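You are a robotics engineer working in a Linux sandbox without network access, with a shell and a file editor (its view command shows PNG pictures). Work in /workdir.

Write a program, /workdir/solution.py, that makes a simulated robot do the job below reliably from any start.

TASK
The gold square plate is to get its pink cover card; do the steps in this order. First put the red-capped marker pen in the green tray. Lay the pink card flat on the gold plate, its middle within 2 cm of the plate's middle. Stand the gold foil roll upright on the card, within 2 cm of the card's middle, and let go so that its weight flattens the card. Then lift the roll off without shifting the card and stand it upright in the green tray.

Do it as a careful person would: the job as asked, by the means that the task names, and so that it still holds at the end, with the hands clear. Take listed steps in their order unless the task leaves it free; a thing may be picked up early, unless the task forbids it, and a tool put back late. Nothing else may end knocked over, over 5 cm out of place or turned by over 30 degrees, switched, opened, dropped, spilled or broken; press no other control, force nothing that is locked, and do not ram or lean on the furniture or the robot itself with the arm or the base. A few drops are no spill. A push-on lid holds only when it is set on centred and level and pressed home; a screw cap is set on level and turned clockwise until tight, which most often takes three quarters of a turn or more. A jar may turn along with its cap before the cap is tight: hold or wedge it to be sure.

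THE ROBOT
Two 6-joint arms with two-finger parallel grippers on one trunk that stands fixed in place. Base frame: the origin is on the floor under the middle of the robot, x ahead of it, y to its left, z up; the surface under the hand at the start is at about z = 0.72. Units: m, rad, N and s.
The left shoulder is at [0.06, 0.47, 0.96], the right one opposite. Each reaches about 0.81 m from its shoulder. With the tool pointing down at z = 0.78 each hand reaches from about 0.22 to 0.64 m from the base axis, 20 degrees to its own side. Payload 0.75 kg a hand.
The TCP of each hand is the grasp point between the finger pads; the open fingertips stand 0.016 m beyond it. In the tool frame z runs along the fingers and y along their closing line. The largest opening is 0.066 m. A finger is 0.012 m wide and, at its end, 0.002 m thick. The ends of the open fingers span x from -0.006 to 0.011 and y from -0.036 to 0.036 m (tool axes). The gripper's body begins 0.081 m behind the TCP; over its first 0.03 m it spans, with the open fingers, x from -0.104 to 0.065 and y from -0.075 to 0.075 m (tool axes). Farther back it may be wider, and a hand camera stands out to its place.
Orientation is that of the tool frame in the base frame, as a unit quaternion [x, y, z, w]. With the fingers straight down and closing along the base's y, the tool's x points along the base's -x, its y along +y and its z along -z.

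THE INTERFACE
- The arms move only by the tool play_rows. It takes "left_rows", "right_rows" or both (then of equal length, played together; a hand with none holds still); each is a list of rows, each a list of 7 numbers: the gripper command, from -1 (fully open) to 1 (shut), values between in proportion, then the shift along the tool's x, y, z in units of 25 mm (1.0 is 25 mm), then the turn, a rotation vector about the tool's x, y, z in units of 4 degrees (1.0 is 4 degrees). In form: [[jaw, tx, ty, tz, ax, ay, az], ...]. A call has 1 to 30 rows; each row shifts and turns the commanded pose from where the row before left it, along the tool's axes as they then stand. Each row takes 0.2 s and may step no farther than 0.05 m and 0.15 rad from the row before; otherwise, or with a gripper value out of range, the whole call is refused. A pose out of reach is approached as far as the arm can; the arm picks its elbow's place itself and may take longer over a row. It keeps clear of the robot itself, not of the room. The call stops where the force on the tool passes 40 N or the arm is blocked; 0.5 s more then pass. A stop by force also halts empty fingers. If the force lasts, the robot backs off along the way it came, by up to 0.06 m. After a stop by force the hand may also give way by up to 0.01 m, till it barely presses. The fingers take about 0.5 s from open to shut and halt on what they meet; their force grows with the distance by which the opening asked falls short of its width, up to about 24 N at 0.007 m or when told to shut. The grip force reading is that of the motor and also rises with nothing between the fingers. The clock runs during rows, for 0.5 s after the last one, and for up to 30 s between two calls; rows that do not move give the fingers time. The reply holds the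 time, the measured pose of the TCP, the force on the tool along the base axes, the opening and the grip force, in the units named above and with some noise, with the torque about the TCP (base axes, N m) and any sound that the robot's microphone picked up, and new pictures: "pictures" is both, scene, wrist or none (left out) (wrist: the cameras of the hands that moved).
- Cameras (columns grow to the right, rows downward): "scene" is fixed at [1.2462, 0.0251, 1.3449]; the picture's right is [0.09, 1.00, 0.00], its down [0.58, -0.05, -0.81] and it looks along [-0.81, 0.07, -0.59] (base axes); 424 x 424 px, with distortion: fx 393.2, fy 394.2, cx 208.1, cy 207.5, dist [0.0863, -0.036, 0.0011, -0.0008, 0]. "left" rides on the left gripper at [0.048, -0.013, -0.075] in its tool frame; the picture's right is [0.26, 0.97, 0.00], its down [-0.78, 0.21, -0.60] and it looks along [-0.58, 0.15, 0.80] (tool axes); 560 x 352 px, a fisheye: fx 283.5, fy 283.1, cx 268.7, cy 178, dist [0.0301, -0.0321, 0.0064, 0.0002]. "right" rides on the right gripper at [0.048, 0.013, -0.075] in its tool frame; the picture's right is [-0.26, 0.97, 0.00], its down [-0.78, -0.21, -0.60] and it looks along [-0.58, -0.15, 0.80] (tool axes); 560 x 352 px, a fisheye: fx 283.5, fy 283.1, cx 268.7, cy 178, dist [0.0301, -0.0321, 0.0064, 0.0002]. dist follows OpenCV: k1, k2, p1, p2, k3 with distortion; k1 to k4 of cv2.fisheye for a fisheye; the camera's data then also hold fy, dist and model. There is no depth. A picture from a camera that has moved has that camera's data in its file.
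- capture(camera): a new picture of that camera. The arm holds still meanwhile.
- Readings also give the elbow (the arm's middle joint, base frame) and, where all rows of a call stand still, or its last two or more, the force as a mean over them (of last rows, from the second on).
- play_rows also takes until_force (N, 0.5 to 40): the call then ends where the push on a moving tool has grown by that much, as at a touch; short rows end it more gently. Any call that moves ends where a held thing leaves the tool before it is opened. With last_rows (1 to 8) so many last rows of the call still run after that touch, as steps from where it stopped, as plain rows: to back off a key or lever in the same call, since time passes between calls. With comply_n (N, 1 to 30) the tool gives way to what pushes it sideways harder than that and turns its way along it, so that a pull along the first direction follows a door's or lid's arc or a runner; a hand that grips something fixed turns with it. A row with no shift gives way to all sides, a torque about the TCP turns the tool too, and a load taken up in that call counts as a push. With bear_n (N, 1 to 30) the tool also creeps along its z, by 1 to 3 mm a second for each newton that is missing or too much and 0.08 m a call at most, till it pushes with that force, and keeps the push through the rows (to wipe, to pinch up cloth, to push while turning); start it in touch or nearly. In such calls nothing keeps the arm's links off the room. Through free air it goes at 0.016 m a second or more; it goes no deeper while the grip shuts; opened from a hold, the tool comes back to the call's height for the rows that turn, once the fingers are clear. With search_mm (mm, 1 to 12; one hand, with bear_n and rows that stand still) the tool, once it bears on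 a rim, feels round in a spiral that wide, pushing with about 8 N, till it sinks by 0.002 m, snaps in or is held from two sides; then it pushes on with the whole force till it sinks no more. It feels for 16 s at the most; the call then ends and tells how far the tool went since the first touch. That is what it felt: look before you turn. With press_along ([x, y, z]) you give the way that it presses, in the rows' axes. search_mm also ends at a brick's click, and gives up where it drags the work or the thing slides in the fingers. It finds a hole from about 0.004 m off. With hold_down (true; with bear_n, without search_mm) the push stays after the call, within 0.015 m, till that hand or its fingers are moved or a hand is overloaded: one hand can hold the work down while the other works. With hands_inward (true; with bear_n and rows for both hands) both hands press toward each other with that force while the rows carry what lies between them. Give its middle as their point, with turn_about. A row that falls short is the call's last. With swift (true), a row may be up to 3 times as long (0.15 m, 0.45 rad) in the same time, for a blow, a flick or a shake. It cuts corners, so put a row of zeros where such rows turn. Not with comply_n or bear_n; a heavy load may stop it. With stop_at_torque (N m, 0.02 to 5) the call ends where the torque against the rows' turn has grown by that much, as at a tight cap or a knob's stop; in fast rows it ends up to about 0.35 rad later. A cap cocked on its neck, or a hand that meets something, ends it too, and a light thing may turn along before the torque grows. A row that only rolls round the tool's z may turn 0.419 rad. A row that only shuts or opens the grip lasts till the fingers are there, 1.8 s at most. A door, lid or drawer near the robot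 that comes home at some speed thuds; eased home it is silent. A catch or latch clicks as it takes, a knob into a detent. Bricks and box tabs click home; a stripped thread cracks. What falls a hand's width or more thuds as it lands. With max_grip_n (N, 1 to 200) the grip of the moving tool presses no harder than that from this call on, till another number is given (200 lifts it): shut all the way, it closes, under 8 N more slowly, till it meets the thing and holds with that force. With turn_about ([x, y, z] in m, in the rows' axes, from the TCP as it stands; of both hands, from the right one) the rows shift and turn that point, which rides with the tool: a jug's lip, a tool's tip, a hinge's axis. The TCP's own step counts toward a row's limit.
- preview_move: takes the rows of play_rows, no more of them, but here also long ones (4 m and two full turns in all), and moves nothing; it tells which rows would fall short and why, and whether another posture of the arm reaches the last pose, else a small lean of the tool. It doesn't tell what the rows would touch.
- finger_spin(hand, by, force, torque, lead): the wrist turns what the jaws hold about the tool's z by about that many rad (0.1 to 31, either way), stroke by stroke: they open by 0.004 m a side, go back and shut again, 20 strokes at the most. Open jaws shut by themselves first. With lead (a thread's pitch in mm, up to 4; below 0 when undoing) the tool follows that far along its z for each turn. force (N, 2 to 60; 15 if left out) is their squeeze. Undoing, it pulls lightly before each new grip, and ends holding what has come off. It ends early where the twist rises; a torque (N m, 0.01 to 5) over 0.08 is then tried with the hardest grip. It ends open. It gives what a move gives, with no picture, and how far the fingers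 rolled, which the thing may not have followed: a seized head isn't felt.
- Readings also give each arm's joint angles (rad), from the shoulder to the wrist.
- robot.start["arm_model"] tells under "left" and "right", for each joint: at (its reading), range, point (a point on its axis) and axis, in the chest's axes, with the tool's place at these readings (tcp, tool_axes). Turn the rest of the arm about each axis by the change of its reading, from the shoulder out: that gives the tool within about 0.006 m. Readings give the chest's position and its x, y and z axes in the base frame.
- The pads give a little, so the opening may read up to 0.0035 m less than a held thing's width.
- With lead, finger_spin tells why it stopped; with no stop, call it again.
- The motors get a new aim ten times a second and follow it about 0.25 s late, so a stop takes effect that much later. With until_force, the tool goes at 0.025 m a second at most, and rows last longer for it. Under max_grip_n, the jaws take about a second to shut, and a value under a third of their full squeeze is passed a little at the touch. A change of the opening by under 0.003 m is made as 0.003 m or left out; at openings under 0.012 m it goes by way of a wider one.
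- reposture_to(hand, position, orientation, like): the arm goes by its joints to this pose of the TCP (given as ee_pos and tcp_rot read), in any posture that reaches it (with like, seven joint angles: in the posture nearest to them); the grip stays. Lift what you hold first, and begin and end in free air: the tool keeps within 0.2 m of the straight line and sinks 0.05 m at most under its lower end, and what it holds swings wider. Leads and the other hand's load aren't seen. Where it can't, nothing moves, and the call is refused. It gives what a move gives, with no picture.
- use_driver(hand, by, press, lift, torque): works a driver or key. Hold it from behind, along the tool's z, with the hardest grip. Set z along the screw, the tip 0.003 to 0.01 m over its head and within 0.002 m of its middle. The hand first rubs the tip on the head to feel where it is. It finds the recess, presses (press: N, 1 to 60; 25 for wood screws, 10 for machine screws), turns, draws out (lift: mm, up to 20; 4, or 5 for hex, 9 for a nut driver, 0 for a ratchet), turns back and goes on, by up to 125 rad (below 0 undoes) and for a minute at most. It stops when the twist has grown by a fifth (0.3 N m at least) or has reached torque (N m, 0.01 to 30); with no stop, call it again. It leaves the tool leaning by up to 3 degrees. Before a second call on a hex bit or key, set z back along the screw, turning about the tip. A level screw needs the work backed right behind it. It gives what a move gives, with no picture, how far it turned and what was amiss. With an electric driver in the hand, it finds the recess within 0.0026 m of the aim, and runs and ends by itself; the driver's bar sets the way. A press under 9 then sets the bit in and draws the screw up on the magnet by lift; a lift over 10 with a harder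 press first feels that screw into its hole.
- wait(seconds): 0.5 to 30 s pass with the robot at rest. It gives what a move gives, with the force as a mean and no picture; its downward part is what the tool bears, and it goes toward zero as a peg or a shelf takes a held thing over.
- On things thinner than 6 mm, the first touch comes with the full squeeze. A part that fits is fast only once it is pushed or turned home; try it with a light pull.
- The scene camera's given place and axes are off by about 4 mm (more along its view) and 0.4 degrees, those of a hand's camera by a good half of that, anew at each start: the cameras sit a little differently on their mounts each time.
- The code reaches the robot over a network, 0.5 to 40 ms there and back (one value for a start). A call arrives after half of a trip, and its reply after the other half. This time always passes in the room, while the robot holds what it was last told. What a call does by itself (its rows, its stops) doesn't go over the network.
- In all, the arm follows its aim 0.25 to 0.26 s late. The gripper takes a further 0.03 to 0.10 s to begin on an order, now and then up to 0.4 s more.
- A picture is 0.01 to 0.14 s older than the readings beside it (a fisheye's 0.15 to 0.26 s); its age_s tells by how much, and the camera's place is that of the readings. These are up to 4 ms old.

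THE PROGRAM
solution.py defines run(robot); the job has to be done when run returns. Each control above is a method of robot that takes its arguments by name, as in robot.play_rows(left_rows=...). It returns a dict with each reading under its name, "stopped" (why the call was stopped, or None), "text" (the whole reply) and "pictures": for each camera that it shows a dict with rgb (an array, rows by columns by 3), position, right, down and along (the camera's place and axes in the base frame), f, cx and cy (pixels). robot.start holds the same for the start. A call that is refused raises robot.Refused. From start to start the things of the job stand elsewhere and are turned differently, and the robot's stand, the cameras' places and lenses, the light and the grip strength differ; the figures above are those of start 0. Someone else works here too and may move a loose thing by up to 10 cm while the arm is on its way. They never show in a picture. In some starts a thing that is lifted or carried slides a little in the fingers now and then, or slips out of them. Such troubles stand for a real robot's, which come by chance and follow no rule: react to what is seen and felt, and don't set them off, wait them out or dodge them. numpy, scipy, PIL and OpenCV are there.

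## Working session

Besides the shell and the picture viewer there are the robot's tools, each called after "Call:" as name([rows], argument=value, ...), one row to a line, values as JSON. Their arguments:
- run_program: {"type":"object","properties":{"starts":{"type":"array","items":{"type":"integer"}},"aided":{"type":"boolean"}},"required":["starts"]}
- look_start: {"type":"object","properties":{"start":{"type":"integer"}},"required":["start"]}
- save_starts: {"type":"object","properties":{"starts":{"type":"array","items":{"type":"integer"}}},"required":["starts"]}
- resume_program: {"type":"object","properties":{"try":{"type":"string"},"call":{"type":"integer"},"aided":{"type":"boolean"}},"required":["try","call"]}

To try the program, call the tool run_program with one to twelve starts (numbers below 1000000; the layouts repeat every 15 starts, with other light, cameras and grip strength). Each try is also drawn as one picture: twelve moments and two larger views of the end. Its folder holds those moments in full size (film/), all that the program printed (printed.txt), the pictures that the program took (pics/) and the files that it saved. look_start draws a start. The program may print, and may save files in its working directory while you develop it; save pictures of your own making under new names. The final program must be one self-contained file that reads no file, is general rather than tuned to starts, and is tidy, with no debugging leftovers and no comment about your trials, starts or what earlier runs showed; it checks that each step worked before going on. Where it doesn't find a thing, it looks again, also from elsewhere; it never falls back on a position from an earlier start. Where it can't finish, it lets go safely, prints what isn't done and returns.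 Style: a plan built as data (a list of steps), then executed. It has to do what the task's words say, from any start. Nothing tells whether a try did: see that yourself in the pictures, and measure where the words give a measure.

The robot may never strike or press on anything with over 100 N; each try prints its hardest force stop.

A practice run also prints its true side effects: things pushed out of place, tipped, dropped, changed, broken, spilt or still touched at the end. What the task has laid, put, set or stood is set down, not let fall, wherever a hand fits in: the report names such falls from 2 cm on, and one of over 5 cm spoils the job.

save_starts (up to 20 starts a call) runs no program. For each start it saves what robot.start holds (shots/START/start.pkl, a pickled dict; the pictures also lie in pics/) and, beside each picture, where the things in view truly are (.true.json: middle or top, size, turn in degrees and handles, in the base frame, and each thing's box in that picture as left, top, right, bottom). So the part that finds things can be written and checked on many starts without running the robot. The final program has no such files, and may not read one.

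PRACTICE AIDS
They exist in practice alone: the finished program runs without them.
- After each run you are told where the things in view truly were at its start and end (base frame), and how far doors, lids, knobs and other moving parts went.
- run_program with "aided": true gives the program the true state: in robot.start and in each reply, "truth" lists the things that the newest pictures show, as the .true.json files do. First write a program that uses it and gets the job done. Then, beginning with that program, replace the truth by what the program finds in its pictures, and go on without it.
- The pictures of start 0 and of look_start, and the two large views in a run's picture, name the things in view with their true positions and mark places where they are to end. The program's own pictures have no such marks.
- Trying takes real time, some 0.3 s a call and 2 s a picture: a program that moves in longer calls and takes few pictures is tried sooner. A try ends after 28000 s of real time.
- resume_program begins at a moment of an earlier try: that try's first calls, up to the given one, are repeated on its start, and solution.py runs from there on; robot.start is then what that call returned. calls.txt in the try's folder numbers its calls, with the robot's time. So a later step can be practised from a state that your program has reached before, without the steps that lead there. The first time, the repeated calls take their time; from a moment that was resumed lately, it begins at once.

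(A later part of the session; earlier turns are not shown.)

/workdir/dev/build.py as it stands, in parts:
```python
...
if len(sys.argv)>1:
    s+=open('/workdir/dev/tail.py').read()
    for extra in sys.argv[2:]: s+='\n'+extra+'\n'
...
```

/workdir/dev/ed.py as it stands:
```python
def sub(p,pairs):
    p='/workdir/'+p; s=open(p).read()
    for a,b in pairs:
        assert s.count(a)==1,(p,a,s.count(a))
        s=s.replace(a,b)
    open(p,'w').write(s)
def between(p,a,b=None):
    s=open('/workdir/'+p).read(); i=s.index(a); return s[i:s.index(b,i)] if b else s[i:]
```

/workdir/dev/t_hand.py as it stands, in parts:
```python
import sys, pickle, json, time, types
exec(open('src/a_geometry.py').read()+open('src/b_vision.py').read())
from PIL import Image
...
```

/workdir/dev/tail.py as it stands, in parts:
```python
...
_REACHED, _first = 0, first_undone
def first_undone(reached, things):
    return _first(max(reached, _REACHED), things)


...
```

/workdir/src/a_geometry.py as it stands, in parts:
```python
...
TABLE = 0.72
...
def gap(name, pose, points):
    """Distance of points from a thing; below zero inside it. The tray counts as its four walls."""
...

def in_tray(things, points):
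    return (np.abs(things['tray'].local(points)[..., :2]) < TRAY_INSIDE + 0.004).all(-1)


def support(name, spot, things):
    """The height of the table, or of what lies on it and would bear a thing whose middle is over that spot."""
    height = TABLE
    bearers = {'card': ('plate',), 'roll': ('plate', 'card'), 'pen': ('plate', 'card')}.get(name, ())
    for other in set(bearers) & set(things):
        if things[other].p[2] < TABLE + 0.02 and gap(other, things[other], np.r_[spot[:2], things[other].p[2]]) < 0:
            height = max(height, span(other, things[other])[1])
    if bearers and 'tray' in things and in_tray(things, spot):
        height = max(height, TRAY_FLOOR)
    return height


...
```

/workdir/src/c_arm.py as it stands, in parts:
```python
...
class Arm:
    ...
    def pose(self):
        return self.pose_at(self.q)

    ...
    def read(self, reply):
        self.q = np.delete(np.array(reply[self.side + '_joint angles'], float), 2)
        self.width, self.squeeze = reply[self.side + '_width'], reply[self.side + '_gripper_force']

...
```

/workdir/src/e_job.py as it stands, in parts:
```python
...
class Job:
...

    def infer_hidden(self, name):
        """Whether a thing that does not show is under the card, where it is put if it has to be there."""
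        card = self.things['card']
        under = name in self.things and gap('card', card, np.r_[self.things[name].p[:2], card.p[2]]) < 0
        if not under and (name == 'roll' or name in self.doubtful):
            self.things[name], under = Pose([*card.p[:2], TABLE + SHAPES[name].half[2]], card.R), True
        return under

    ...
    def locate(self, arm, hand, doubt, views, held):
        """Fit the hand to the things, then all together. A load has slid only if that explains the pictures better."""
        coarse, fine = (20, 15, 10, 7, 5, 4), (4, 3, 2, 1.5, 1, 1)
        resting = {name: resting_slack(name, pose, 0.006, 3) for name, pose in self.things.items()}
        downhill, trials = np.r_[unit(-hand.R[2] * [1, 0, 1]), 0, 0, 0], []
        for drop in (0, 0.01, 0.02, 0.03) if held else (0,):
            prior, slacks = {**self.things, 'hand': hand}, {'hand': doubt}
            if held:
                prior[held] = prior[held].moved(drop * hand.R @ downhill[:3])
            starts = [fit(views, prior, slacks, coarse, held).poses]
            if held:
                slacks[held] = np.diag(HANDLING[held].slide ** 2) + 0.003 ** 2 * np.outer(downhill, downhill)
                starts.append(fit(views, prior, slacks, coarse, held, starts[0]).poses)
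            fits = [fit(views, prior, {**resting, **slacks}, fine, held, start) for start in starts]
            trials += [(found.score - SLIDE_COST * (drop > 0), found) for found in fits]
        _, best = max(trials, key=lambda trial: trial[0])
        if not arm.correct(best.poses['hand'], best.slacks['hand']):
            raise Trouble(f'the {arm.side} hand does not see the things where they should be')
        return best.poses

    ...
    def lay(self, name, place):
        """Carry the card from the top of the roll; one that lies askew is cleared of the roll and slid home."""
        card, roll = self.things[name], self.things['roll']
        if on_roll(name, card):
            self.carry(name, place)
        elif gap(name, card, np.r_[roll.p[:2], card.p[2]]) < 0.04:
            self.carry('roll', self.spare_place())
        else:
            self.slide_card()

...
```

View /workdir/runs/022_start30/film.png

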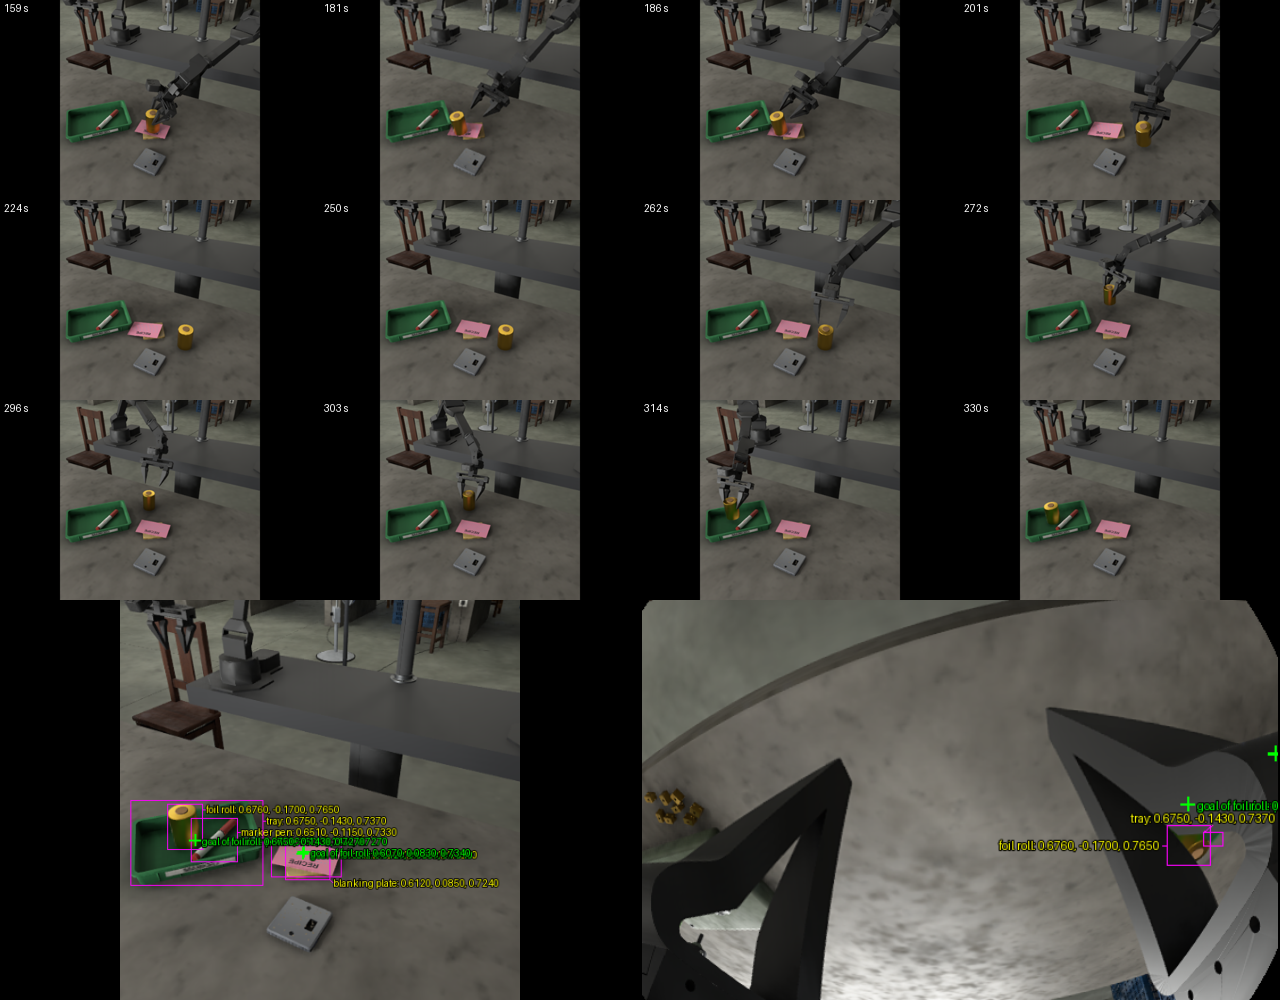

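```bash
cd /workdir; python3 - <<'EOF'
exec(open('dev/ed.py').read())
sub('dev/tail.py',[("""    return _first(max(reached, _REACHED), things)
""","""    global _REACHED
    reached, _REACHED = max(reached, _REACHED), 0
    return _first(reached, things)
""")])
sub('src/a_geometry.py',[("def in_tray(things, points):",'''def gap_from_above(name, pose, point):
    return gap(name, pose, np.r_[point[:2], pose.p[2]])


def in_tray(things, points):'''),
("things[other].p[2] < TABLE + 0.02 and gap(other, things[other], np.r_[spot[:2], things[other].p[2]]) < 0:","things[other].p[2] < TABLE + 0.02 and gap_from_above(other, things[other], spot) < 0:"),
])
sub('src/e_job.py',[
("""    def infer_hidden(self, name):
        \"\"\"Whether a thing that does not show is under the card, where it is put if it has to be there.\"\"\"
        card = self.things['card']
        under = name in self.things and gap('card', card, np.r_[self.things[name].p[:2], card.p[2]]) < 0
""","""    def under_card(self, name):
        return {name, 'card'} <= set(self.things) and gap_from_above('card', self.things['card'], self.things[name].p) < 0

    def infer_hidden(self, name):
        \"\"\"Whether a thing that does not show is under the card, where it is put if it has to be there.\"\"\"
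        card, under = self.things['card'], self.under_card(name)
"""),
("""        downhill, trials =""","""        if self.under_card('plate'):
            resting['plate'] = resting['plate'] / 30
        downhill, trials ="""),
("elif gap(name, card, np.r_[roll.p[:2], card.p[2]]) < 0.04:","elif gap_from_above(name, card, roll.p) < 0.04:"),
])
EOF
python3 dev/build.py dev "ATTEMPTS = 14"; cat dev/check.py | head -50
```

```text
1665 lines
"""check.py RUN... : each step measured on the true state of an aided try"""
exec(open('/workdir/dev/ov.py').read().split("if __name__")[0])
N={'tray':'tray','card':'lot card','roll':'foil roll','plate':'blanking plate','pen':'marker pen'}
for run in sys.argv[1:]:
    run=os.path.basename(run.rstrip('/')); D=load(run); L=D['log']
    T={t['name']:t for t in D['start'].get('truth') or []}; C=lambda n:np.array(T[N[n]]['centre'])
    first={n:C(n) for n in N if N[n] in T}; stood=[]; laid=None; F=0; fi=0
    for i,l in enumerate(L,1):
        r=l['reply']; T.update({t['name']:t for t in r.get('truth') or []})
        for s in('left','right'):
            if s+'_ft_force' in r and norm(np.array(r[s+'_ft_force']))>F: F,fi=norm(np.array(r[s+'_ft_force'])),i
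        if 'model' in l and l['kw'].get('camera')=='scene':
            if laid is None and C('card')[2]<0.74: laid=C('card'); laid_off=apart(laid,C('plate'))
            if laid is not None and apart(C('roll'),C('card'))<0.04 and C('roll')[2]>0.768: stood.append((apart(C('roll'),C('card')),C('card')))
    if not stood: print(run,'roll never stood on the card'); continue
    print(f"{run:14s} card laid {laid_off*1000:4.1f} end {apart(C('card'),C('plate'))*1000:4.1f} | roll on card {min(s[0] for s in stood)*1000:4.1f} | card shift after {apart(C('card'),stood[-1][1])*1000:3.1f} | tray {apart(C('tray'),first['tray'])*1000:3.0f} plate {apart(C('plate'),first['plate'])*1000:3.0f} | top force {F:.0f} at {fi} | calls {len(L)}")
```

Call:
run_program(starts=[49,51,55,58,45,60,33,35,37,38,40,41], aided=true)

```text
start 49: the program ran to its end; ended at 259 s after 171 calls; force stops 0; side effects: none; picture: runs/023_start49/film.png
truly, at the start (base frame, m): marker pen middle [0.552, 0.132, 0.729], turned 28.0 degrees; tray middle [0.451, -0.213, 0.737], turned -1.0 degrees; lot card middle [0.728, 0.325, 0.804], turned -121.0 degrees; blanking plate middle [0.545, -0.017, 0.724], turned 89.0 degrees; foil roll middle [0.728, 0.325, 0.761], turned -121.0 degrees
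truly, at the end (base frame, m): marker pen middle [0.468, -0.195, 0.733], turned 165.0 degrees; tray middle [0.451, -0.213, 0.737], turned -1.0 degrees; lot card middle [0.549, -0.012, 0.73], turned -163.0 degrees; blanking plate middle [0.545, -0.017, 0.724], turned 89.0 degrees; foil roll middle [0.399, -0.226, 0.765], turned 110.0 degrees
105 the roll is no longer where it was
171 The job is done.

start 51: the program ran to its end; ended at 266 s after 200 calls; force stops 4, the hardest at 40 N; side effects: none; picture: runs/023_start51/film.png
truly, at the start (base frame, m): marker pen middle [0.408, -0.048, 0.729], turned -113.0 degrees; tray middle [0.518, -0.307, 0.737], turned -97.0 degrees; lot card middle [0.67, 0.182, 0.804], turned -66.0 degrees; blanking plate middle [0.531, 0.067, 0.724], turned -131.0 degrees; foil roll middle [0.67, 0.182, 0.761], turned -66.0 degrees
truly, at the end (base frame, m): marker pen middle [0.499, -0.286, 0.733], turned -112.0 degrees; tray middle [0.518, -0.307, 0.737], turned -97.0 degrees; lot card middle [0.529, 0.067, 0.73], turned -75.0 degrees; blanking plate middle [0.531, 0.067, 0.724], turned -131.0 degrees; foil roll middle [0.53, -0.363, 0.765], turned 161.0 degrees
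126    STOP 126 stopped in row 5 (right hand): the force on the tool passed its limit at 40 N (the readings are from after the stop); the commanded pose is now the measured one
127 the right arm stopped: stopped in row 5 (right hand): the force on the tool passed its limit at 40 N (the readings are from after the stop); the commanded pose is now the measured one
128    STOP 128 stopped in row 3 (right hand): the force on the tool passed its limit at 40 N (the readings are from after the stop); the commanded pose is now the measured one
129 the right arm stopped: stopped in row 3 (right hand): the force on the tool passed its limit at 40 N (the readings are from after the stop); the commanded pose is now the measured one
130    STOP 130 stopped in row 4 (right hand): the force on the tool passed its limit at 40 N (the readings are from after the stop); the commanded pose is now the measured one
131 the right arm stopped: stopped in row 4 (right hand): the force on the tool passed its limit at 40 N (the readings are from after the stop); the commanded pose is now the measured one
132    STOP 132 stopped in row 4 (right hand): the force on the tool passed its limit at 40 N (the readings are from after the stop); the commanded pose is now the measured one
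133 the right arm stopped: stopped in row 4 (right hand): the force on the tool passed its limit at 40 N (the readings are from after the stop); the commanded pose is now the measured one
167 the roll has slid in the fingers and is to be gripped anew
200 The job is done.

start 55: the program ran to its end; ended at 236 s after 175 calls; force stops 0; side effects: none; picture: runs/023_start55/film.png
truly, at the start (base frame, m): marker pen middle [0.405, -0.099, 0.729], turned 60.0 degrees; tray middle [0.643, -0.22, 0.737], turned 0.0 degrees; lot card middle [0.735, 0.286, 0.804], turned 166.0 degrees; blanking plate middle [0.526, 0.122, 0.724], turned -126.0 degrees; foil roll middle [0.735, 0.286, 0.761], turned 166.0 degrees
truly, at the end (base frame, m): marker pen middle [0.609, -0.22, 0.734], turned 45.0 degrees; tray middle [0.643, -0.221, 0.737], turned 0.0 degrees; lot card middle [0.529, 0.119, 0.73], turned 140.0 degrees; blanking plate middle [0.526, 0.122, 0.724], turned -126.0 degrees; foil roll middle [0.682, -0.239, 0.765], turned 82.0 degrees
12 the pen is no longer where it was
175 The job is done.

start 58: the program ran to its end; ended at 531 s after 352 calls; force stops 0; side effects: foil roll tipped; foil roll was dropped, not set down; foil roll was let fall 5 cm into its place; picture: runs/023_start58/film.png
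truly, at the start (base frame, m): marker pen middle [0.452, 0.122, 0.729], turned -59.0 degrees; tray middle [0.538, -0.172, 0.737], turned 9.0 degrees; lot card middle [0.699, 0.213, 0.804], turned 156.0 degrees; blanking plate middle [0.605, 0.073, 0.724], turned -29.0 degrees; foil roll middle [0.699, 0.213, 0.761], turned 156.0 degrees
truly, at the end (base frame, m): marker pen middle [0.546, -0.189, 0.733], turned -159.0 degrees; tray middle [0.538, -0.172, 0.737], turned 9.0 degrees; lot card middle [0.614, 0.083, 0.73], turned -145.0 degrees; blanking plate middle [0.604, 0.073, 0.724], turned -32.0 degrees; foil roll middle [0.479, 0.028, 0.761], turned 34.0 degrees; dusty plate middle [0.75, 0.013, 0.724], turned -180.0 degrees
10 the pen is no longer where it was
128    STOP 128 stopped in row 5 (left hand): the held thing left the tool; the commanded pose is now the measured one
128 the left arm stopped: stopped in row 5 (left hand): the held thing left the tool; the commanded pose is now the measured one
224    STOP 224 stopped in row 11 (left hand): the held thing left the tool; the commanded pose is now the measured one
224 the left arm stopped: stopped in row 11 (left hand): the held thing left the tool; the commanded pose is now the measured one
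322    STOP 322 stopped in row 4 (right hand): the held thing left the tool; the commanded pose is now the measured one
322 the right arm stopped: stopped in row 4 (right hand): the held thing left the tool; the commanded pose is now the measured one
351    STOP 351 stopped in row 5 (right hand): the held thing left the tool; the commanded pose is now the measured one
351 the right arm stopped: stopped in row 5 (right hand): the held thing left the tool; the commanded pose is now the measured one
352 Not done: stand the roll in the tray

start 45: the program ran to its end; ended at 267 s after 187 calls; force stops 0; side effects: none; picture: runs/023_start45/film.png
truly, at the start (base frame, m): marker pen middle [0.412, 0.123, 0.729], turned -124.0 degrees; tray middle [0.675, -0.142, 0.737], turned 137.0 degrees; lot card middle [0.684, 0.324, 0.804], turned -85.0 degrees; blanking plate middle [0.612, 0.085, 0.724], turned 34.0 degrees; foil roll middle [0.684, 0.324, 0.761], turned -85.0 degrees
truly, at the end (base frame, m): marker pen middle [0.628, -0.12, 0.733], turned -102.0 degrees; tray middle [0.671, -0.145, 0.737], turned 138.0 degrees; lot card middle [0.606, 0.078, 0.73], turned -78.0 degrees; blanking plate middle [0.612, 0.085, 0.724], turned 34.0 degrees; foil roll middle [0.681, -0.185, 0.765], turned -124.0 degrees
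9 the pen is no longer where it was
187 The job is done.

start 60: the program ran to its end; ended at 311 s after 222 calls; force stops 0; side effects: none; picture: runs/023_start60/film.png
truly, at the start (base frame, m): marker pen middle [0.412, 0.123, 0.729], turned -124.0 degrees; tray middle [0.675, -0.142, 0.737], turned 137.0 degrees; lot card middle [0.684, 0.324, 0.804], turned -85.0 degrees; blanking plate middle [0.612, 0.085, 0.724], turned 34.0 degrees; foil roll middle [0.684, 0.324, 0.761], turned -85.0 degrees
truly, at the end (base frame, m): marker pen middle [0.651, -0.115, 0.732], turned -177.0 degrees; tray middle [0.675, -0.142, 0.737], turned 137.0 degrees; lot card middle [0.608, 0.081, 0.73], turned -81.0 degrees; blanking plate middle [0.612, 0.085, 0.724], turned 34.0 degrees; foil roll middle [0.688, -0.182, 0.765], turned -175.0 degrees
23    STOP 23 stopped in row 10 (right hand): the held thing left the tool; the commanded pose is now the measured one
23 the right arm stopped: stopped in row 10 (right hand): the held thing left the tool; the commanded pose is now the measured one
181    STOP 181 stopped in row 4 (right hand): the held thing left the tool; the commanded pose is now the measured one
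181 the right arm stopped: stopped in row 4 (right hand): the held thing left the tool; the commanded pose is now the measured one
222 The job is done.

start 33: the program ran to its end; ended at 272 s after 195 calls; force stops 0; side effects: none; picture: runs/023_start33/film.png
truly, at the start (base frame, m): marker pen middle [0.432, 0.061, 0.729], turned -77.0 degrees; tray middle [0.618, -0.148, 0.737], turned -70.0 degrees; lot card middle [0.652, 0.302, 0.804], turned -34.0 degrees; blanking plate middle [0.58, 0.181, 0.724], turned 118.0 degrees; foil roll middle [0.652, 0.302, 0.761], turned -34.0 degrees
truly, at the end (base frame, m): marker pen middle [0.629, -0.181, 0.733], turned -115.0 degrees; tray middle [0.617, -0.149, 0.737], turned -70.0 degrees; lot card middle [0.581, 0.177, 0.73], turned -39.0 degrees; blanking plate middle [0.58, 0.181, 0.724], turned 118.0 degrees; foil roll middle [0.589, -0.12, 0.765], turned -100.0 degrees
76 the roll is no longer where it was
163 the roll has slid in the fingers and is to be gripped anew
195 The job is done.

start 35: the program ran to its end; ended at 263 s after 180 calls; force stops 0; side effects: none; picture: runs/023_start35/film.png
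truly, at the start (base frame, m): marker pen middle [0.506, 0.268, 0.729], turned -133.0 degrees; tray middle [0.601, -0.199, 0.737], turned -35.0 degrees; lot card middle [0.596, 0.418, 0.804], turned 143.0 degrees; blanking plate middle [0.491, 0.129, 0.724], turned 31.0 degrees; foil roll middle [0.596, 0.418, 0.761], turned 143.0 degrees
truly, at the end (base frame, m): marker pen middle [0.575, -0.178, 0.733], turned -170.0 degrees; tray middle [0.601, -0.199, 0.737], turned -35.0 degrees; lot card middle [0.489, 0.128, 0.73], turned 115.0 degrees; blanking plate middle [0.491, 0.129, 0.724], turned 31.0 degrees; foil roll middle [0.637, -0.245, 0.765], turned -140.0 degrees
143    STOP 143 stopped in row 11 (left hand): the held thing left the tool; the commanded pose is now the measured one
143 the left arm stopped: stopped in row 11 (left hand): the held thing left the tool; the commanded pose is now the measured one
180 The job is done.

start 37: the program ran to its end; ended at 276 s after 195 calls; force stops 0; side effects: none; picture: runs/023_start37/film.png
truly, at the start (base frame, m): marker pen middle [0.46, 0.219, 0.729], turned 154.0 degrees; tray middle [0.633, -0.127, 0.737], turned -114.0 degrees; lot card middle [0.612, 0.315, 0.804], turned -41.0 degrees; blanking plate middle [0.633, 0.093, 0.724], turned 28.0 degrees; foil roll middle [0.612, 0.315, 0.761], turned -41.0 degrees
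truly, at the end (base frame, m): marker pen middle [0.618, -0.16, 0.732], turned -160.0 degrees; tray middle [0.633, -0.127, 0.737], turned -114.0 degrees; lot card middle [0.635, 0.093, 0.73], turned -10.0 degrees; blanking plate middle [0.633, 0.093, 0.724], turned 28.0 degrees; foil roll middle [0.626, -0.102, 0.765], turned -47.0 degrees
195 The job is done.

start 38: the program ran to its end; ended at 233 s after 159 calls; force stops 0; side effects: none; picture: runs/023_start38/film.png
truly, at the start (base frame, m): marker pen middle [0.412, 0.31, 0.729], turned 142.0 degrees; tray middle [0.55, -0.078, 0.737], turned -157.0 degrees; lot card middle [0.638, 0.343, 0.804], turned -120.0 degrees; blanking plate middle [0.465, 0.168, 0.724], turned -171.0 degrees; foil roll middle [0.638, 0.343, 0.761], turned -120.0 degrees
truly, at the end (base frame, m): marker pen middle [0.541, -0.102, 0.732], turned 9.0 degrees; tray middle [0.549, -0.079, 0.737], turned -157.0 degrees; lot card middle [0.467, 0.171, 0.73], turned -127.0 degrees; blanking plate middle [0.465, 0.168, 0.724], turned -171.0 degrees; foil roll middle [0.503, -0.063, 0.765], turned -100.0 degrees
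40 the pen is no longer where it was
159 The job is done.

start 40: the program ran to its end; ended at 227 s after 164 calls; force stops 0; side effects: none; picture: runs/023_start40/film.png
truly, at the start (base frame, m): marker pen middle [0.405, -0.099, 0.729], turned 60.0 degrees; tray middle [0.643, -0.22, 0.737], turned -1.0 degrees; lot card middle [0.735, 0.286, 0.804], turned 166.0 degrees; blanking plate middle [0.526, 0.122, 0.724], turned -126.0 degrees; foil roll middle [0.735, 0.286, 0.761], turned 166.0 degrees
truly, at the end (base frame, m): marker pen middle [0.605, -0.22, 0.732], turned 44.0 degrees; tray middle [0.642, -0.22, 0.737], turned -1.0 degrees; lot card middle [0.527, 0.119, 0.73], turned 141.0 degrees; blanking plate middle [0.526, 0.122, 0.724], turned -126.0 degrees; foil roll middle [0.679, -0.239, 0.765], turned 27.0 degrees
12 the pen is no longer where it was
164 The job is done.

start 41: the program ran to its end; ended at 271 s after 190 calls; force stops 0; side effects: none; picture: runs/023_start41/film.png
truly, at the start (base frame, m): marker pen middle [0.36, 0.281, 0.729], turned 80.0 degrees; tray middle [0.449, -0.201, 0.737], turned 6.0 degrees; lot card middle [0.647, 0.26, 0.804], turned -63.0 degrees; blanking plate middle [0.536, 0.241, 0.724], turned 91.0 degrees; foil roll middle [0.647, 0.26, 0.761], turned -63.0 degrees
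truly, at the end (base frame, m): marker pen middle [0.487, -0.198, 0.733], turned -39.0 degrees; tray middle [0.448, -0.202, 0.737], turned 6.0 degrees; lot card middle [0.536, 0.239, 0.73], turned -68.0 degrees; blanking plate middle [0.536, 0.241, 0.724], turned 91.0 degrees; foil roll middle [0.414, -0.222, 0.765], turned 174.0 degrees
190 The job is done.
```

```bash
cd /workdir; python3 dev/check.py runs/023_*; cut -c1-220 runs/023_start58/dev.txt | grep -v "move\|look" ; cat dev/seg.sh
```

```text
023_start33    card laid  5.4 end  4.1 | roll on card  5.0 | card shift after 0.0 | tray   1 plate   0 | top force 31 at 19 | calls 195
023_start35    card laid  2.2 end  2.2 | roll on card  1.4 | card shift after 0.0 | tray   0 plate   0 | top force 33 at 50 | calls 180
023_start37    card laid  2.0 end  2.0 | roll on card  3.0 | card shift after 0.0 | tray   0 plate   0 | top force 33 at 49 | calls 195
023_start38    card laid  3.6 end  3.6 | roll on card  1.0 | card shift after 0.0 | tray   1 plate   0 | top force 30 at 150 | calls 159
023_start40    card laid  4.1 end  3.2 | roll on card  3.6 | card shift after 0.0 | tray   1 plate   0 | top force 31 at 90 | calls 164
023_start41    card laid  2.0 end  2.0 | roll on card  1.0 | card shift after 0.0 | tray   1 plate   0 | top force 24 at 174 | calls 190
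023_start45    card laid  9.9 end  9.2 | roll on card  2.2 | card shift after 0.0 | tray   5 plate   0 | top force 33 at 40 | calls 187
023_start49    card laid  6.4 end  6.4 | roll on card  2.0 | card shift after 0.0 | tray   0 plate   0 | top force 30 at 52 | calls 171
023_start51    card laid  2.0 end  2.0 | roll on card  1.0 | card shift after 0.0 | tray   0 plate   0 | top force 28 at 123 | calls 200
023_start55    card laid  4.2 end  4.2 | roll on card  2.2 | card shift after 0.0 | tray   1 plate   0 | top force 30 at 99 | calls 175
023_start58    card laid  1.4 end 14.1 | roll on card  0.0 | card shift after 0.0 | tray   0 plate   1 | top force 28 at 55 | calls 352
023_start60    card laid  5.7 end  5.7 | roll on card  1.0 | card shift after 0.0 | tray   0 plate   0 | top force 30 at 45 | calls 222
    1   4.0 travel 0.0s left to [ 310.  470. 1000.] dip 90 err [-0.6 -1.5  4.2] [-0.3 -1.  -0.1] q [0.0, -0.35, 2.12, 0.0, 1.36, 0.0] w 66.1
    2   8.6 travel 0.0s right to [ 310. -470. 1000.] dip 90 err [-1.6 -0.5  3.7] [ 0.5 -1.   0.1] q [-0.01, -0.36, 2.13, 0.01, 1.36, -0.01] w 66.1
Next: put the marker pen in the tray
    4  14.9 travel 0.0s left to [442. 134. 818.] dip 78 err [-2.1 -1.5 -0. ] [-0.2  0.1 -0.1] q [0.7, 0.59, 1.55, 0.09, 0.8, -0.37] w 66.1
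    9  16.8 jaw 40 -> 40.0/0.0
the pen is no longer where it was
   11  22.4 travel 0.0s left to [ 310.  470. 1000.] dip 90 err [-0.6  1.7  4.3] [ 0.  -0.7  0.1] q [-0.03, -0.36, 2.12, 0.03, 1.36, -0.0] w 40.0
Next: put the marker pen in the tray
   14  29.3 travel 0.0s left to [459. 187. 818.] dip 78 err [ 1.3  0.3 -0.9] [-0.3  0.2  0.5] q [0.57, 0.53, 1.66, 0.16, 0.75, -0.48] w 66.1
   25  36.2 jaw 0 -> 15.4/33.5
   29  43.1 travel 0.0s left to [425.  28. 767.] dip 79 err [ 0.7 -1.4  1.5] [-0.2 -0.2 -0.6] q [0.81, 0.97, 0.99, 0.22, 1.1, -1.32] w 15.4
   35  49.5 jaw 40 -> 39.5/0.1
   39  58.5 travel 0.0s left to [ 310.  470. 1000.] dip 90 err [-0.9 -0.1  3. ] [-0.2 -0.8 -0.1] q [-0.01, -0.35, 2.12, 0.03, 1.34, 0.0] w 39.5
Next: put the marker pen in the tray
   42  66.0 travel 0.0s right to [411.   4. 814.] dip 67 err [-2.9  2.8  3.7] [ 0.6 -0.  -0.2] q [0.92, 0.74, 1.32, 0.08, 0.68, -0.17] w 66.1
   59  78.3 jaw 0 -> 15.4/33.1
   63  85.2 travel 0.0s right to [ 555. -185.  769.] dip 75 err [-1.8  0.5 -0.2] [0.1 0.3 0.1] q [0.54, 0.85, 1.25, -0.07, 0.8, 0.16] w 15.4
   69  91.6 jaw 40 -> 39.5/0.0
   73  99.8 travel 0.0s right to [ 310. -470. 1000.] dip 90 err [-1.2 -0.4  5.8] [ 0.2 -1.2 -0.1] q [-0.01, -0.35, 2.11, -0.02, 1.36, -0.04] w 39.5
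Next: lay the card on the plate
   78 113.7 travel 0.0s left to [566. 270. 823.] dip 6 err [-1.8 -4.7 -4.4] [-0.3  0.4 -0.9] q [0.35, 0.8, 2.04, -0.04, -1.17, 1.61] w 66.1
   92 122.9 jaw 0 -> 1.1/33.0
   97 132.6 travel 0.0s left to [583. 121. 807.] dip 26 err [-0.4 -3.1  1.2] [-0.2  0.1 -0.1] q [0.38, 0.88, 1.45, -1.29, -0.68, 2.47] w 1.1
  109 157.1 travel 0.0s left to [ 310.  470. 1000.] dip 90 err [-0.2  0.5  4.9] [ 0.2 -1.4 -0.1] q [-0.02, -0.35, 2.12, 0.04, 1.33, -0.02] w 65.8
Next: stand the roll on the card
  112 168.2 travel 0.0s left to [649. 261. 830.] dip 36 err [-0.8 -2.3 -2.7] [ 0.1  0.2 -0.3] q [0.16, 0.8, 1.42, 1.42, 0.55, -1.8] w 65.8
  124 175.7 jaw 0 -> 54.9/32.7
   STOP 128 stopped in row 5 (left hand): the held thing left the tool; the commanded pose is now the measured one
  128 179.8 travel 0.0s left to [597.  74. 820.] dip 35 err [54.6 63.7  8.6] [-0.2 -1.5 11.9] q [0.34, 0.98, 1.06, 1.21, 0.62, -1.58] w 0.0
the left arm stopped: stopped in row 5 (left hand): the held thing left the tool; the commanded pose is now the measured one
  129 181.0 jaw 12 -> 12.0/0.1
  131 190.7 travel 0.0s left to [ 310.  470. 1000.] dip 90 err [-2.6 -0.2  8.2] [-1.2 -2.5  0. ] q [-0.04, -0.36, 2.12, 0.06, 1.32, -0.03] w 12.0
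Next: lay the card on the plate
  135 204.4 travel 0.0s left to [558. 149. 809.] dip 42 err [ 6.9 -1.9 19.2] [-0.9 -1.8  0. ] q [0.76, 0.78, 1.4, -1.11, 0.72, 2.27] w 66.1
  148 213.6 jaw 0 -> 54.9/32.8
  154 227.8 travel 0.0s left to [520. 205. 795.] dip 48 err [ 1.2 -0.9  2.1] [-0.1 -0.3 -0.4] q [0.26, 0.95, 1.12, 0.79, 1.3, 1.12] w 54.9
  163 242.9 travel 0.0s left to [ 310.  470. 1000.] dip 90 err [1.1 1.9 7. ] [-0.6 -1.5 -0.1] q [-0.04, -0.35, 2.12, 0.07, 1.33, -0.04] w 65.8
Next: lay the card on the plate
  165 249.4 travel 0.0s left to [620.  83. 826.] dip 50 err [-2.  -1.2 -3.1] [ 1.1 -0.2 -0.2] q [0.67, 0.97, 0.96, -0.43, 0.59, 0.72] w 65.8
  168 251.2 jaw 0 -> 0.0/26.1
  173 270.5 travel 0.0s left to [ 310.  470. 1000.] dip 90 err [-1.8 -1.3  3.6] [-1.4 -0.6  0. ] q [-0.03, -0.35, 2.12, 0.07, 1.34, -0.02] w 0.0
Next: stand the roll on the card
  177 281.4 travel 0.0s left to [483. 148. 841.] dip 45 err [-3.7 -4.7 -1.3] [-0.   0.1 -0.1] q [0.91, 0.89, 1.1, -0.73, 1.4, 2.01] w 65.8
  191 291.0 jaw 0 -> 54.9/32.6
  195 299.4 travel 0.0s left to [602.  74. 818.] dip 49 err [0.9 1.4 5. ] [-0.  -0.6  0.2] q [0.7, 0.92, 1.07, -0.55, 0.53, 0.9] w 54.9
  206 316.6 travel 0.0s left to [ 310.  470. 1000.] dip 90 err [-1.5 -1.   6.9] [-1.8 -1.7 -0.5] q [-0.05, -0.35, 2.12, 0.08, 1.32, -0.06] w 66.1
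Next: stand the roll in the tray
  209 327.1 travel 0.0s left to [545.  81. 852.] dip 45 err [ 0.9  2.5 -0.4] [ 0.5 -0.3 -0. ] q [0.79, 0.73, 1.39, -0.89, 0.52, 1.32] w 66.1
  220 333.8 jaw 0 -> 54.9/33.2
   STOP 224 stopped in row 11 (left hand): the held thing left the tool; the commanded pose is now the measured one
  224 339.2 travel 0.0s left to [452.  15. 807.] dip 44 err [50.3  6.2 27.8] [-2.   0.6 -5.4] q [0.96, 0.85, 1.2, -0.89, 0.76, 1.55] w 0.0
the left arm stopped: stopped in row 11 (left hand): the held thing left the tool; the commanded pose is now the measured one
  225 340.4 jaw 12 -> 12.0/0.0
  227 349.3 travel 0.0s left to [ 310.  470. 1000.] dip 90 err [ 3.5 -5.3  1.4] [-2.2 -1.  -1. ] q [-0.04, -0.33, 2.11, 0.09, 1.32, -0.06] w 12.0
Next: lay the card on the plate
  231 360.9 travel 0.0s left to [616.  93. 822.] dip 60 err [-1.1 -5.4  0.2] [-0.9 -0.1 -0.7] q [0.55, 1.0, 0.83, 0.23, 0.78, 2.8] w 65.5
  234 362.7 jaw 0 -> 0.0/23.0
  240 384.5 travel 0.0s left to [ 310.  470. 1000.] dip 90 err [-5.   2.2 -1.5] [-0.8  0.1 -0.5] q [-0.04, -0.34, 2.13, 0.05, 1.33, -0.04] w 0.0
Next: stand the roll on the card
  244 396.6 travel 0.0s left to [374.  -4. 825.] dip 63 err [-0.7 -1.3  1. ] [-0.1 -0.9 -0.6] q [0.88, 0.67, 1.44, 0.44, 0.66, 2.63] w 65.8
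  255 403.0 jaw 0 -> 54.9/33.1
  260 413.7 travel 0.0s left to [604.  82. 810.] dip 24 err [ 0.9 -2.   7.1] [-0.1 -0.5  0.2] q [0.82, 1.03, 1.13, -1.55, 0.75, 2.02] w 53.8
  270 435.3 travel 0.0s left to [ 310.  470. 1000.] dip 90 err [-2.  -0.7  1.3] [-1.2 -0.9 -0.4] q [-0.03, -0.34, 2.12, 0.06, 1.34, -0.04] w 65.8
Next: stand the roll in the tray
  273 445.2 travel 0.0s left to [582. 133. 852.] dip 45 err [-3.9 -7.   0.2] [-0.3 -0.  -1.1] q [0.44, 0.73, 1.37, 0.94, 0.54, -1.29] w 65.8
  286 453.8 jaw 0 -> 54.0/32.9
  290 460.2 travel 0.0s left to [455.  17. 808.] dip 45 err [ 2.  -0.4  3.6] [ 0.  -0.7 -0. ] q [0.62, 0.9, 1.18, 0.95, 0.93, -1.73] w 54.0
  301 478.1 travel 0.0s left to [ 310.  470. 1000.] dip 90 err [-1.8  3.   1.7] [-0.7 -1.  -0. ] q [-0.04, -0.35, 2.13, 0.05, 1.32, -0.03] w 66.1
Next: stand the roll in the tray
  303 484.4 travel 0.0s right to [450. -26. 854.] dip 60 err [ 2.1  1.3 -2.8] [-0.   0.   0.1] q [0.74, 0.71, 1.3, 0.44, 0.77, -0.97] w 65.5
  318 494.1 jaw 0 -> 53.5/32.8
   STOP 322 stopped in row 4 (right hand): the held thing left the tool; the commanded pose is now the measured one
  322 498.1 travel 0.0s right to [ 477. -160.  813.] dip 60 err [ -9.  166.   46.3] [ 2.8 -2.7 -8.5] q [0.76, 0.79, 1.13, 0.43, 0.78, -0.95] w 0.0
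the right arm stopped: stopped in row 4 (right hand): the held thing left the tool; the commanded pose is now the measured one
  323 499.2 jaw 12 -> 12.0/0.0
  324 505.1 travel 0.0s right to [ 310. -470. 1000.] dip 90 err [-1.6  0.9  2. ] [ 1.2 -1.7 -0. ] q [-0.01, -0.35, 2.12, 0.01, 1.34, -0.06] w 12.0
Next: stand the roll in the tray
  327 512.5 travel 0.0s right to [454. -23. 854.] dip 60 err [-0.2  4.8 12.8] [ 1.  -1.2  0.2] q [0.75, 0.7, 1.26, 0.44, 0.78, -0.96] w 66.1
  347 526.2 jaw 0 -> 53.5/32.9
   STOP 351 stopped in row 5 (right hand): the held thing left the tool; the commanded pose is now the measured one
  351 530.3 travel 0.0s right to [ 477. -160.  811.] dip 60 err [ -2.1 165.1  52.7] [ 2.7 -4.3 -7.9] q [0.76, 0.79, 1.11, 0.42, 0.78, -0.98] w 0.0
the right arm stopped: stopped in row 5 (right hand): the held thing left the tool; the commanded pose is now the measured one
  352 531.4 jaw 12 -> 12.0/0.1
Not done: stand the roll in the tray
#!/bin/bash
# seg.sh RUN FROM TO : part of the dev log, shortened
awk -v a=$2 -v b=$3 '{ if ($1 ~ /^[0-9]+$/) n=$1; if (n>=a && n<=b) print }' /workdir/runs/$1/dev.txt | grep -v "^   STOP" | sed 's/ (the readings are from.*//; s/; the commanded pose is now.*//' | cut -c1-${4:-225}
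```

View /workdir/runs/023_start58/film.png

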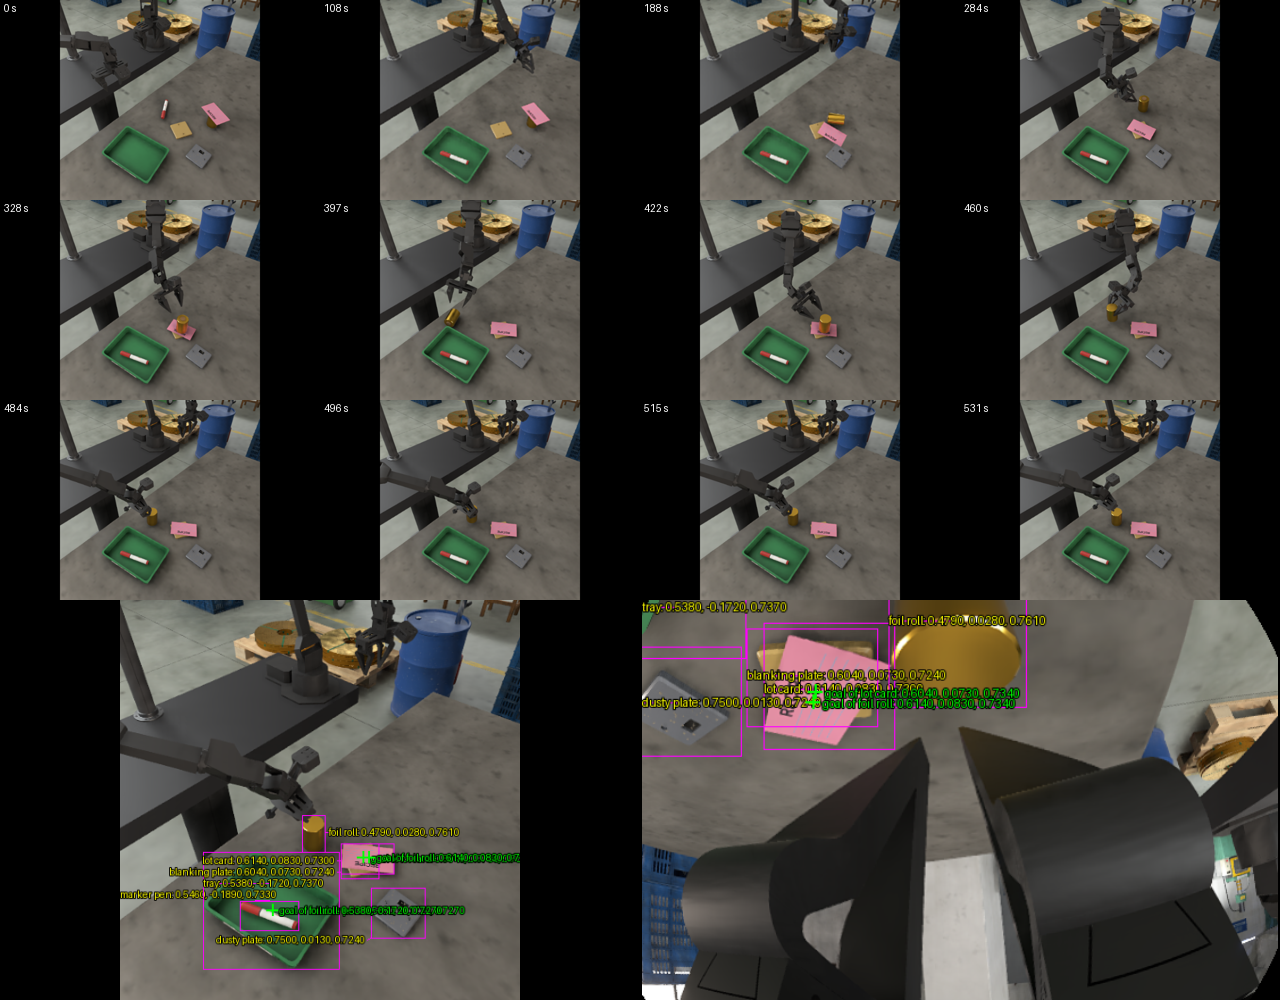

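```bash
cd /workdir; cat dev/slips.py; python3 dev/slips.py runs/023_* runs/017_* runs/016_* 2>&1 | cut -c1-200 | head -120
```

```text
"""slips.py RUN... : how held things truly moved in the fingers, and how other things moved"""
exec(open('/workdir/dev/ov.py').read().split("if __name__")[0])
N={'tray':'tray','card':'lot card','roll':'foil roll','plate':'blanking plate','pen':'marker pen','dusty':'dusty plate'}
for run in sys.argv[1:]:
    run=os.path.basename(run.rstrip('/')); D=load(run); L=D['log']; print('==',run)
    T={t['name']:t for t in D['start'].get('truth') or []}; hold=None; P={}
    for i,l in enumerate(L,1):
        r=l['reply']; old=dict(T); T.update({t['name']:t for t in r.get('truth') or []})
        side=next((s for s in('left','right') if s+'_rows' in l['kw'] or l['kw'].get('hand')==s),None)
        if 'heard' in r['text']: print(i,'HEARD',[x for x in r['text'].split('\n') if 'heard' in x])
        if r["stopped"]: print(i,"STOP",r["stopped"][:75])
        if side:
            P[side]=Pose(r[side+'_ee_pos'],Rotation.from_quat(r[side+'_tcp_rot']).as_matrix())
            if side+'_rows' in l['kw']:
                shut=l['kw'][side+'_rows'][-1][0]>0.999
                if shut and not hold:
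                    n=min((n for n in('card','roll','pen') if N[n] in T),key=lambda n:abs(r[side+'_width']-{'card':.0014,'roll':.055,'pen':.016}[n]))
                    hold=[side,n,P[side].local(np.array(T[N[n]]['centre'])),i]
                elif hold and hold[0]==side and not shut: hold=None
        for n in N:
            if N[n] in T and N[n] in old and not(hold and hold[1]==n):
                d=(np.array(T[N[n]]['centre'])-old[N[n]]['centre'])*1000; dt=(T[N[n]].get('turn',0)-old[N[n]].get('turn',0)+180)%360-180 if 'turn' in T[N[n]] else 0
                if norm(d)>3.5 and not (n=='card' and d[2]<-8 and norm(d[:2])<12): print(f'  {i} {n} moved {d} tilt {T[N[n]].get("tilt")}')
        if hold and side==hold[0]:
            now=P[side].local(np.array(T[N[hold[1]]]['centre'])); d=now-hold[2]
            if norm(d)>0.009: print(f'  {i} (grip at {hold[3]}) held {hold[1]} shifted tool {d*1000} world {P[side].R@d*1000} tilt {T[N[hold[1]]].get("tilt")} w {r[side+"_width"]*1000:.1f} z {T[N[hold[1]]]["centre"][2]}')
            hold[2]=now
== 023_start33
  73 roll moved [ 46. -32.   0.] tilt 0
  76 roll moved [ 20. -14.  -1.] tilt 0
  101 (grip at 97) held roll shifted tool [13.1  6.9 -4.4] world [ 3.4 13.6 -6.6] tilt 0 w 55.0 z 0.799
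  156 (grip at 155) held roll shifted tool [18.5  0.4 26.4] world [ -1.2  -0.5 -32.2] tilt 0 w 55.9 z 0.762
== 023_start35
  27 pen moved [ 3. -6.  0.] tilt 36
  28 pen moved [-3.  6. -1.] tilt 0
  92 card moved [-1.  1. -5.] tilt 0
143 STOP stopped in row 11 (left hand): the held thing left the tool; the commanded 
  143 (grip at 139) held roll shifted tool [  1.4 -49.1  54.3] world [ 15.8 -52.5 -48.5] tilt 90 w 0.0 z 0.748
  164 (grip at 160) held roll shifted tool [-9.6 -1.5 -3.5] world [ 8.2 -6.2  1. ] tilt 79 w 55.2 z 0.833
  165 (grip at 160) held roll shifted tool [  4.9 -21.3  -4.1] world [ 16.9 -13.7  -4.9] tilt 9 w 55.0 z 0.824
== 023_start37
  20 (grip at 16) held pen shifted tool [-9.1 -1.7 -4.7] world [7.9 5.7 3.5] tilt 11 w 15.5 z 0.757
  26 pen moved [ 2. -2. -4.] tilt 0
  27 pen moved [-5.  5. -1.] tilt 36
  86 (grip at 82) held card shifted tool [ 5.2 12.9 12.3] world [ 11.   -5.6 -13.8] tilt 8 w 1.1 z 0.907
  87 (grip at 82) held card shifted tool [11.6 -7.4  3.2] world [  3.2 -12.8   4.9] tilt 27 w 1.1 z 0.781
== 023_start38
  27 pen moved [  0.   0. -10.] tilt 0
  36 pen moved [-50.  36.  -1.] tilt 162
== 023_start40
  9 pen moved [-74.  71.  -1.] tilt 162
  70 card moved [ 0.  0. -5.] tilt 0
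== 023_start41
== 023_start45
  4 pen moved [-32. -50.   0.] tilt 0
  43 pen moved [ 5. -1. -1.] tilt 18
  44 tray moved [-4. -3.  0.] tilt 0
  44 pen moved [-6. -3.  0.] tilt 18
== 023_start49
  55 (grip at 50) held pen shifted tool [-8.  -2.8  3.9] world [ 7.9 -4.5 -1.7] tilt 3 w 15.6 z 0.779
  102 roll moved [-21.  95.   0.] tilt 0
  159 (grip at 155) held roll shifted tool [-8.3 10.2 -0.2] world [11.2  2.5  6.4] tilt 3 w 54.2 z 0.801
== 023_start51
126 STOP stopped in row 5 (right hand): the force on the tool passed its limit at 40
128 STOP stopped in row 3 (right hand): the force on the tool passed its limit at 40
130 STOP stopped in row 4 (right hand): the force on the tool passed its limit at 40
132 STOP stopped in row 4 (right hand): the force on the tool passed its limit at 40
  160 (grip at 159) held roll shifted tool [13.  -0.5 26. ] world [  0.9  -1.6 -29. ] tilt 0 w 54.6 z 0.762
== 023_start55
  9 pen moved [ 60. -21.   1.] tilt 91
  75 card moved [ 0.  0. -5.] tilt 0
== 023_start58
  5 pen moved [2. 5. 0.] tilt 1
  6 pen moved [ 6. 22. -1.] tilt 47
  7 pen moved [ 8. 25.  1.] tilt 19
  69 pen moved [ 1.  1. -7.] tilt 18
  96 (grip at 92) held card shifted tool [-11.5   0.1   2.4] world [11.2  3.3 -1.2] tilt 25 w 1.1 z 0.799
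128 STOP stopped in row 5 (left hand): the held thing left the tool; the commanded p
  128 card moved [58. 14.  0.] tilt 8
  128 plate moved [-3. -4.  0.] tilt 0
  128 (grip at 124) held roll shifted tool [ 72.5 -11.2  -0.4] world [-30.   29.  -60.4] tilt 90 w 0.0 z 0.748
  159 roll moved [ 1.  4. -3.] tilt 0
  169 (grip at 168) held card shifted tool [-37.5  -3.4 -46.1] world [-1.5 -0.5 59.5] tilt 9 w 0.0 z 0.73
  170 (grip at 168) held card shifted tool [-9.5 -2.2 -7.7] world [ 2.  -2.3 12.1] tilt 0 w 0.0 z 0.73
  171 (grip at 168) held card shifted tool [7.1 0.4 8.9] world [  0.1   0.1 -11.4] tilt 0 w 0.0 z 0.73
  172 (grip at 168) held card shifted tool [-161.6 -400.   157.6] world [ 185.1 -381.7 -176. ] tilt 0 w 0.0 z 0.73
  173 (grip at 168) held card shifted tool [-105.2    7.9   99. ] world [108.1   3.5 -96.2] tilt 0 w 0.0 z 0.73
224 STOP stopped in row 11 (left hand): the held thing left the tool; the commanded 
  224 card moved [65. 27. -2.] tilt 8
  224 plate moved [4. 4. 0.] tilt 0
  224 (grip at 220) held roll shifted tool [ 82.3 -34.1  16.8] world [-47.7 -39.6 -66.2] tilt 90 w 0.0 z 0.748
  225 roll moved [-72. -30.   0.] tilt 90
  226 roll moved [-9. -3.  0.] tilt 90
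  235 (grip at 234) held card shifted tool [ 36.2   5.4 -55.3] world [-0.8 -3.3 66.2] tilt 8 w 0.0 z 0.728
  237 (grip at 234) held card shifted tool [  8.2   0.  -10.2] world [ 1.6 -1.2 13. ] tilt 0 w 0.0 z 0.73
  238 (grip at 234) held card shifted tool [-5.5 -0.1 10.3] world [  0.2  -0.4 -11.6] tilt 0 w 0.0 z 0.73
  239 (grip at 234) held card shifted tool [  75.8 -264.7  185.9] world [ 137.7 -258.4 -157. ] tilt 0 w 0.0 z 0.73
  240 (grip at 234) held card shifted tool [-371.7  -70.5   68.5] world [374.3 -68.4 -55.3] tilt 0 w 0.0 z 0.73
  259 (grip at 255) held roll shifted tool [ 0.5 -8.6 -6.6] world [-4.6 -8.7  4.7] tilt 169 w 53.8 z 0.812
322 STOP stopped in row 4 (right hand): the held thing left the tool; the commanded 
  322 (grip at 318) held roll shifted tool [33.1 15.8 68.4] world [ -9.3   9.7 -76.5] tilt 180 w 0.0 z 0.761
351 STOP stopped in row 5 (right hand): the held thing left the tool; the commanded 
  351 (grip at 347) held roll shifted tool [23.4 13.9 80.1] world [ -3.3  23.7 -81.2] tilt 180 w 0.0 z 0.762
== 023_start60
23 STOP stopped in row 10 (right hand): the held thing left the tool; the commanded
  23 (grip at 19) held pen shifted tool [55.  48.  46.6] world [-43.6  33.3 -67. ] tilt 36 w 0.0 z 0.728
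181 STOP stopped in row 4 (right hand): the held thing left the tool; the commanded 
  181 (grip at 177) held roll shifted tool [43.7 20.3 45.4] world [-17.3   7.  -63.5] tilt 0 w 0.0 z 0.761
== 017_start18
  62 card moved [-1.  0. -7.] tilt 0
== 017_start20
  9 pen moved [86. -8.  0.] tilt 144
  38 pen moved [ 2. -4. -1.] tilt 162
  102 card moved [-1.  1. -5.] tilt 0
== 017_start22
  9 pen moved [-57.  -3.   0.] tilt 0
  33 (grip at 29) held pen shifted tool [-9.1 -2.4 -3.7] world [8.4 5.  2.7] tilt 11 w 15.8 z 0.755
  39 pen moved [ 2. -3. -1.] tilt 0
  97 (grip at 93) held card shifted tool [ 6.3 13.1 12.6] world [ 11.4  -6.4 -14.1] tilt 8 w 1.3 z 0.906
  98 (grip at 93) held card shifted tool [12.5 -7.9  3.4] world [  3.7 -13.8   5.1] tilt 26 w 1.3 z 0.78
  127 (grip at 123) held roll shifted tool [5.  3.6 7.6] world [ 4.1  1.6 -8.7] tilt 4 w 54.1 z 0.8
  166 roll moved [ 1.  3. -2.] tilt 0
== 017_start27
  116 (grip at 112) held roll shifted tool [-3.8 -7.6  6.7] world [10.1 -0.  -4. ] tilt 8 w 54.8 z 0.839
== 017_start28
  85 (grip at 81) held card shifted tool [-12.3   0.8   3. ] world [11.9  3.5 -2.3] tilt 26 w 1.2 z 0.78
Traceback (most recent call last):
  File "/workdir/dev/slips.py", line 5, in <module>
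    run=os.path.basename(run.rstrip('/')); D=load(run); L=D['log']; print('==',run)
                                             ~~~~^^^^^
  File "<string>", line 9, in load
FileNotFoundError: [Errno 2] No such file or directory: '/workdir/runs/017_start30/log.pkl'
```

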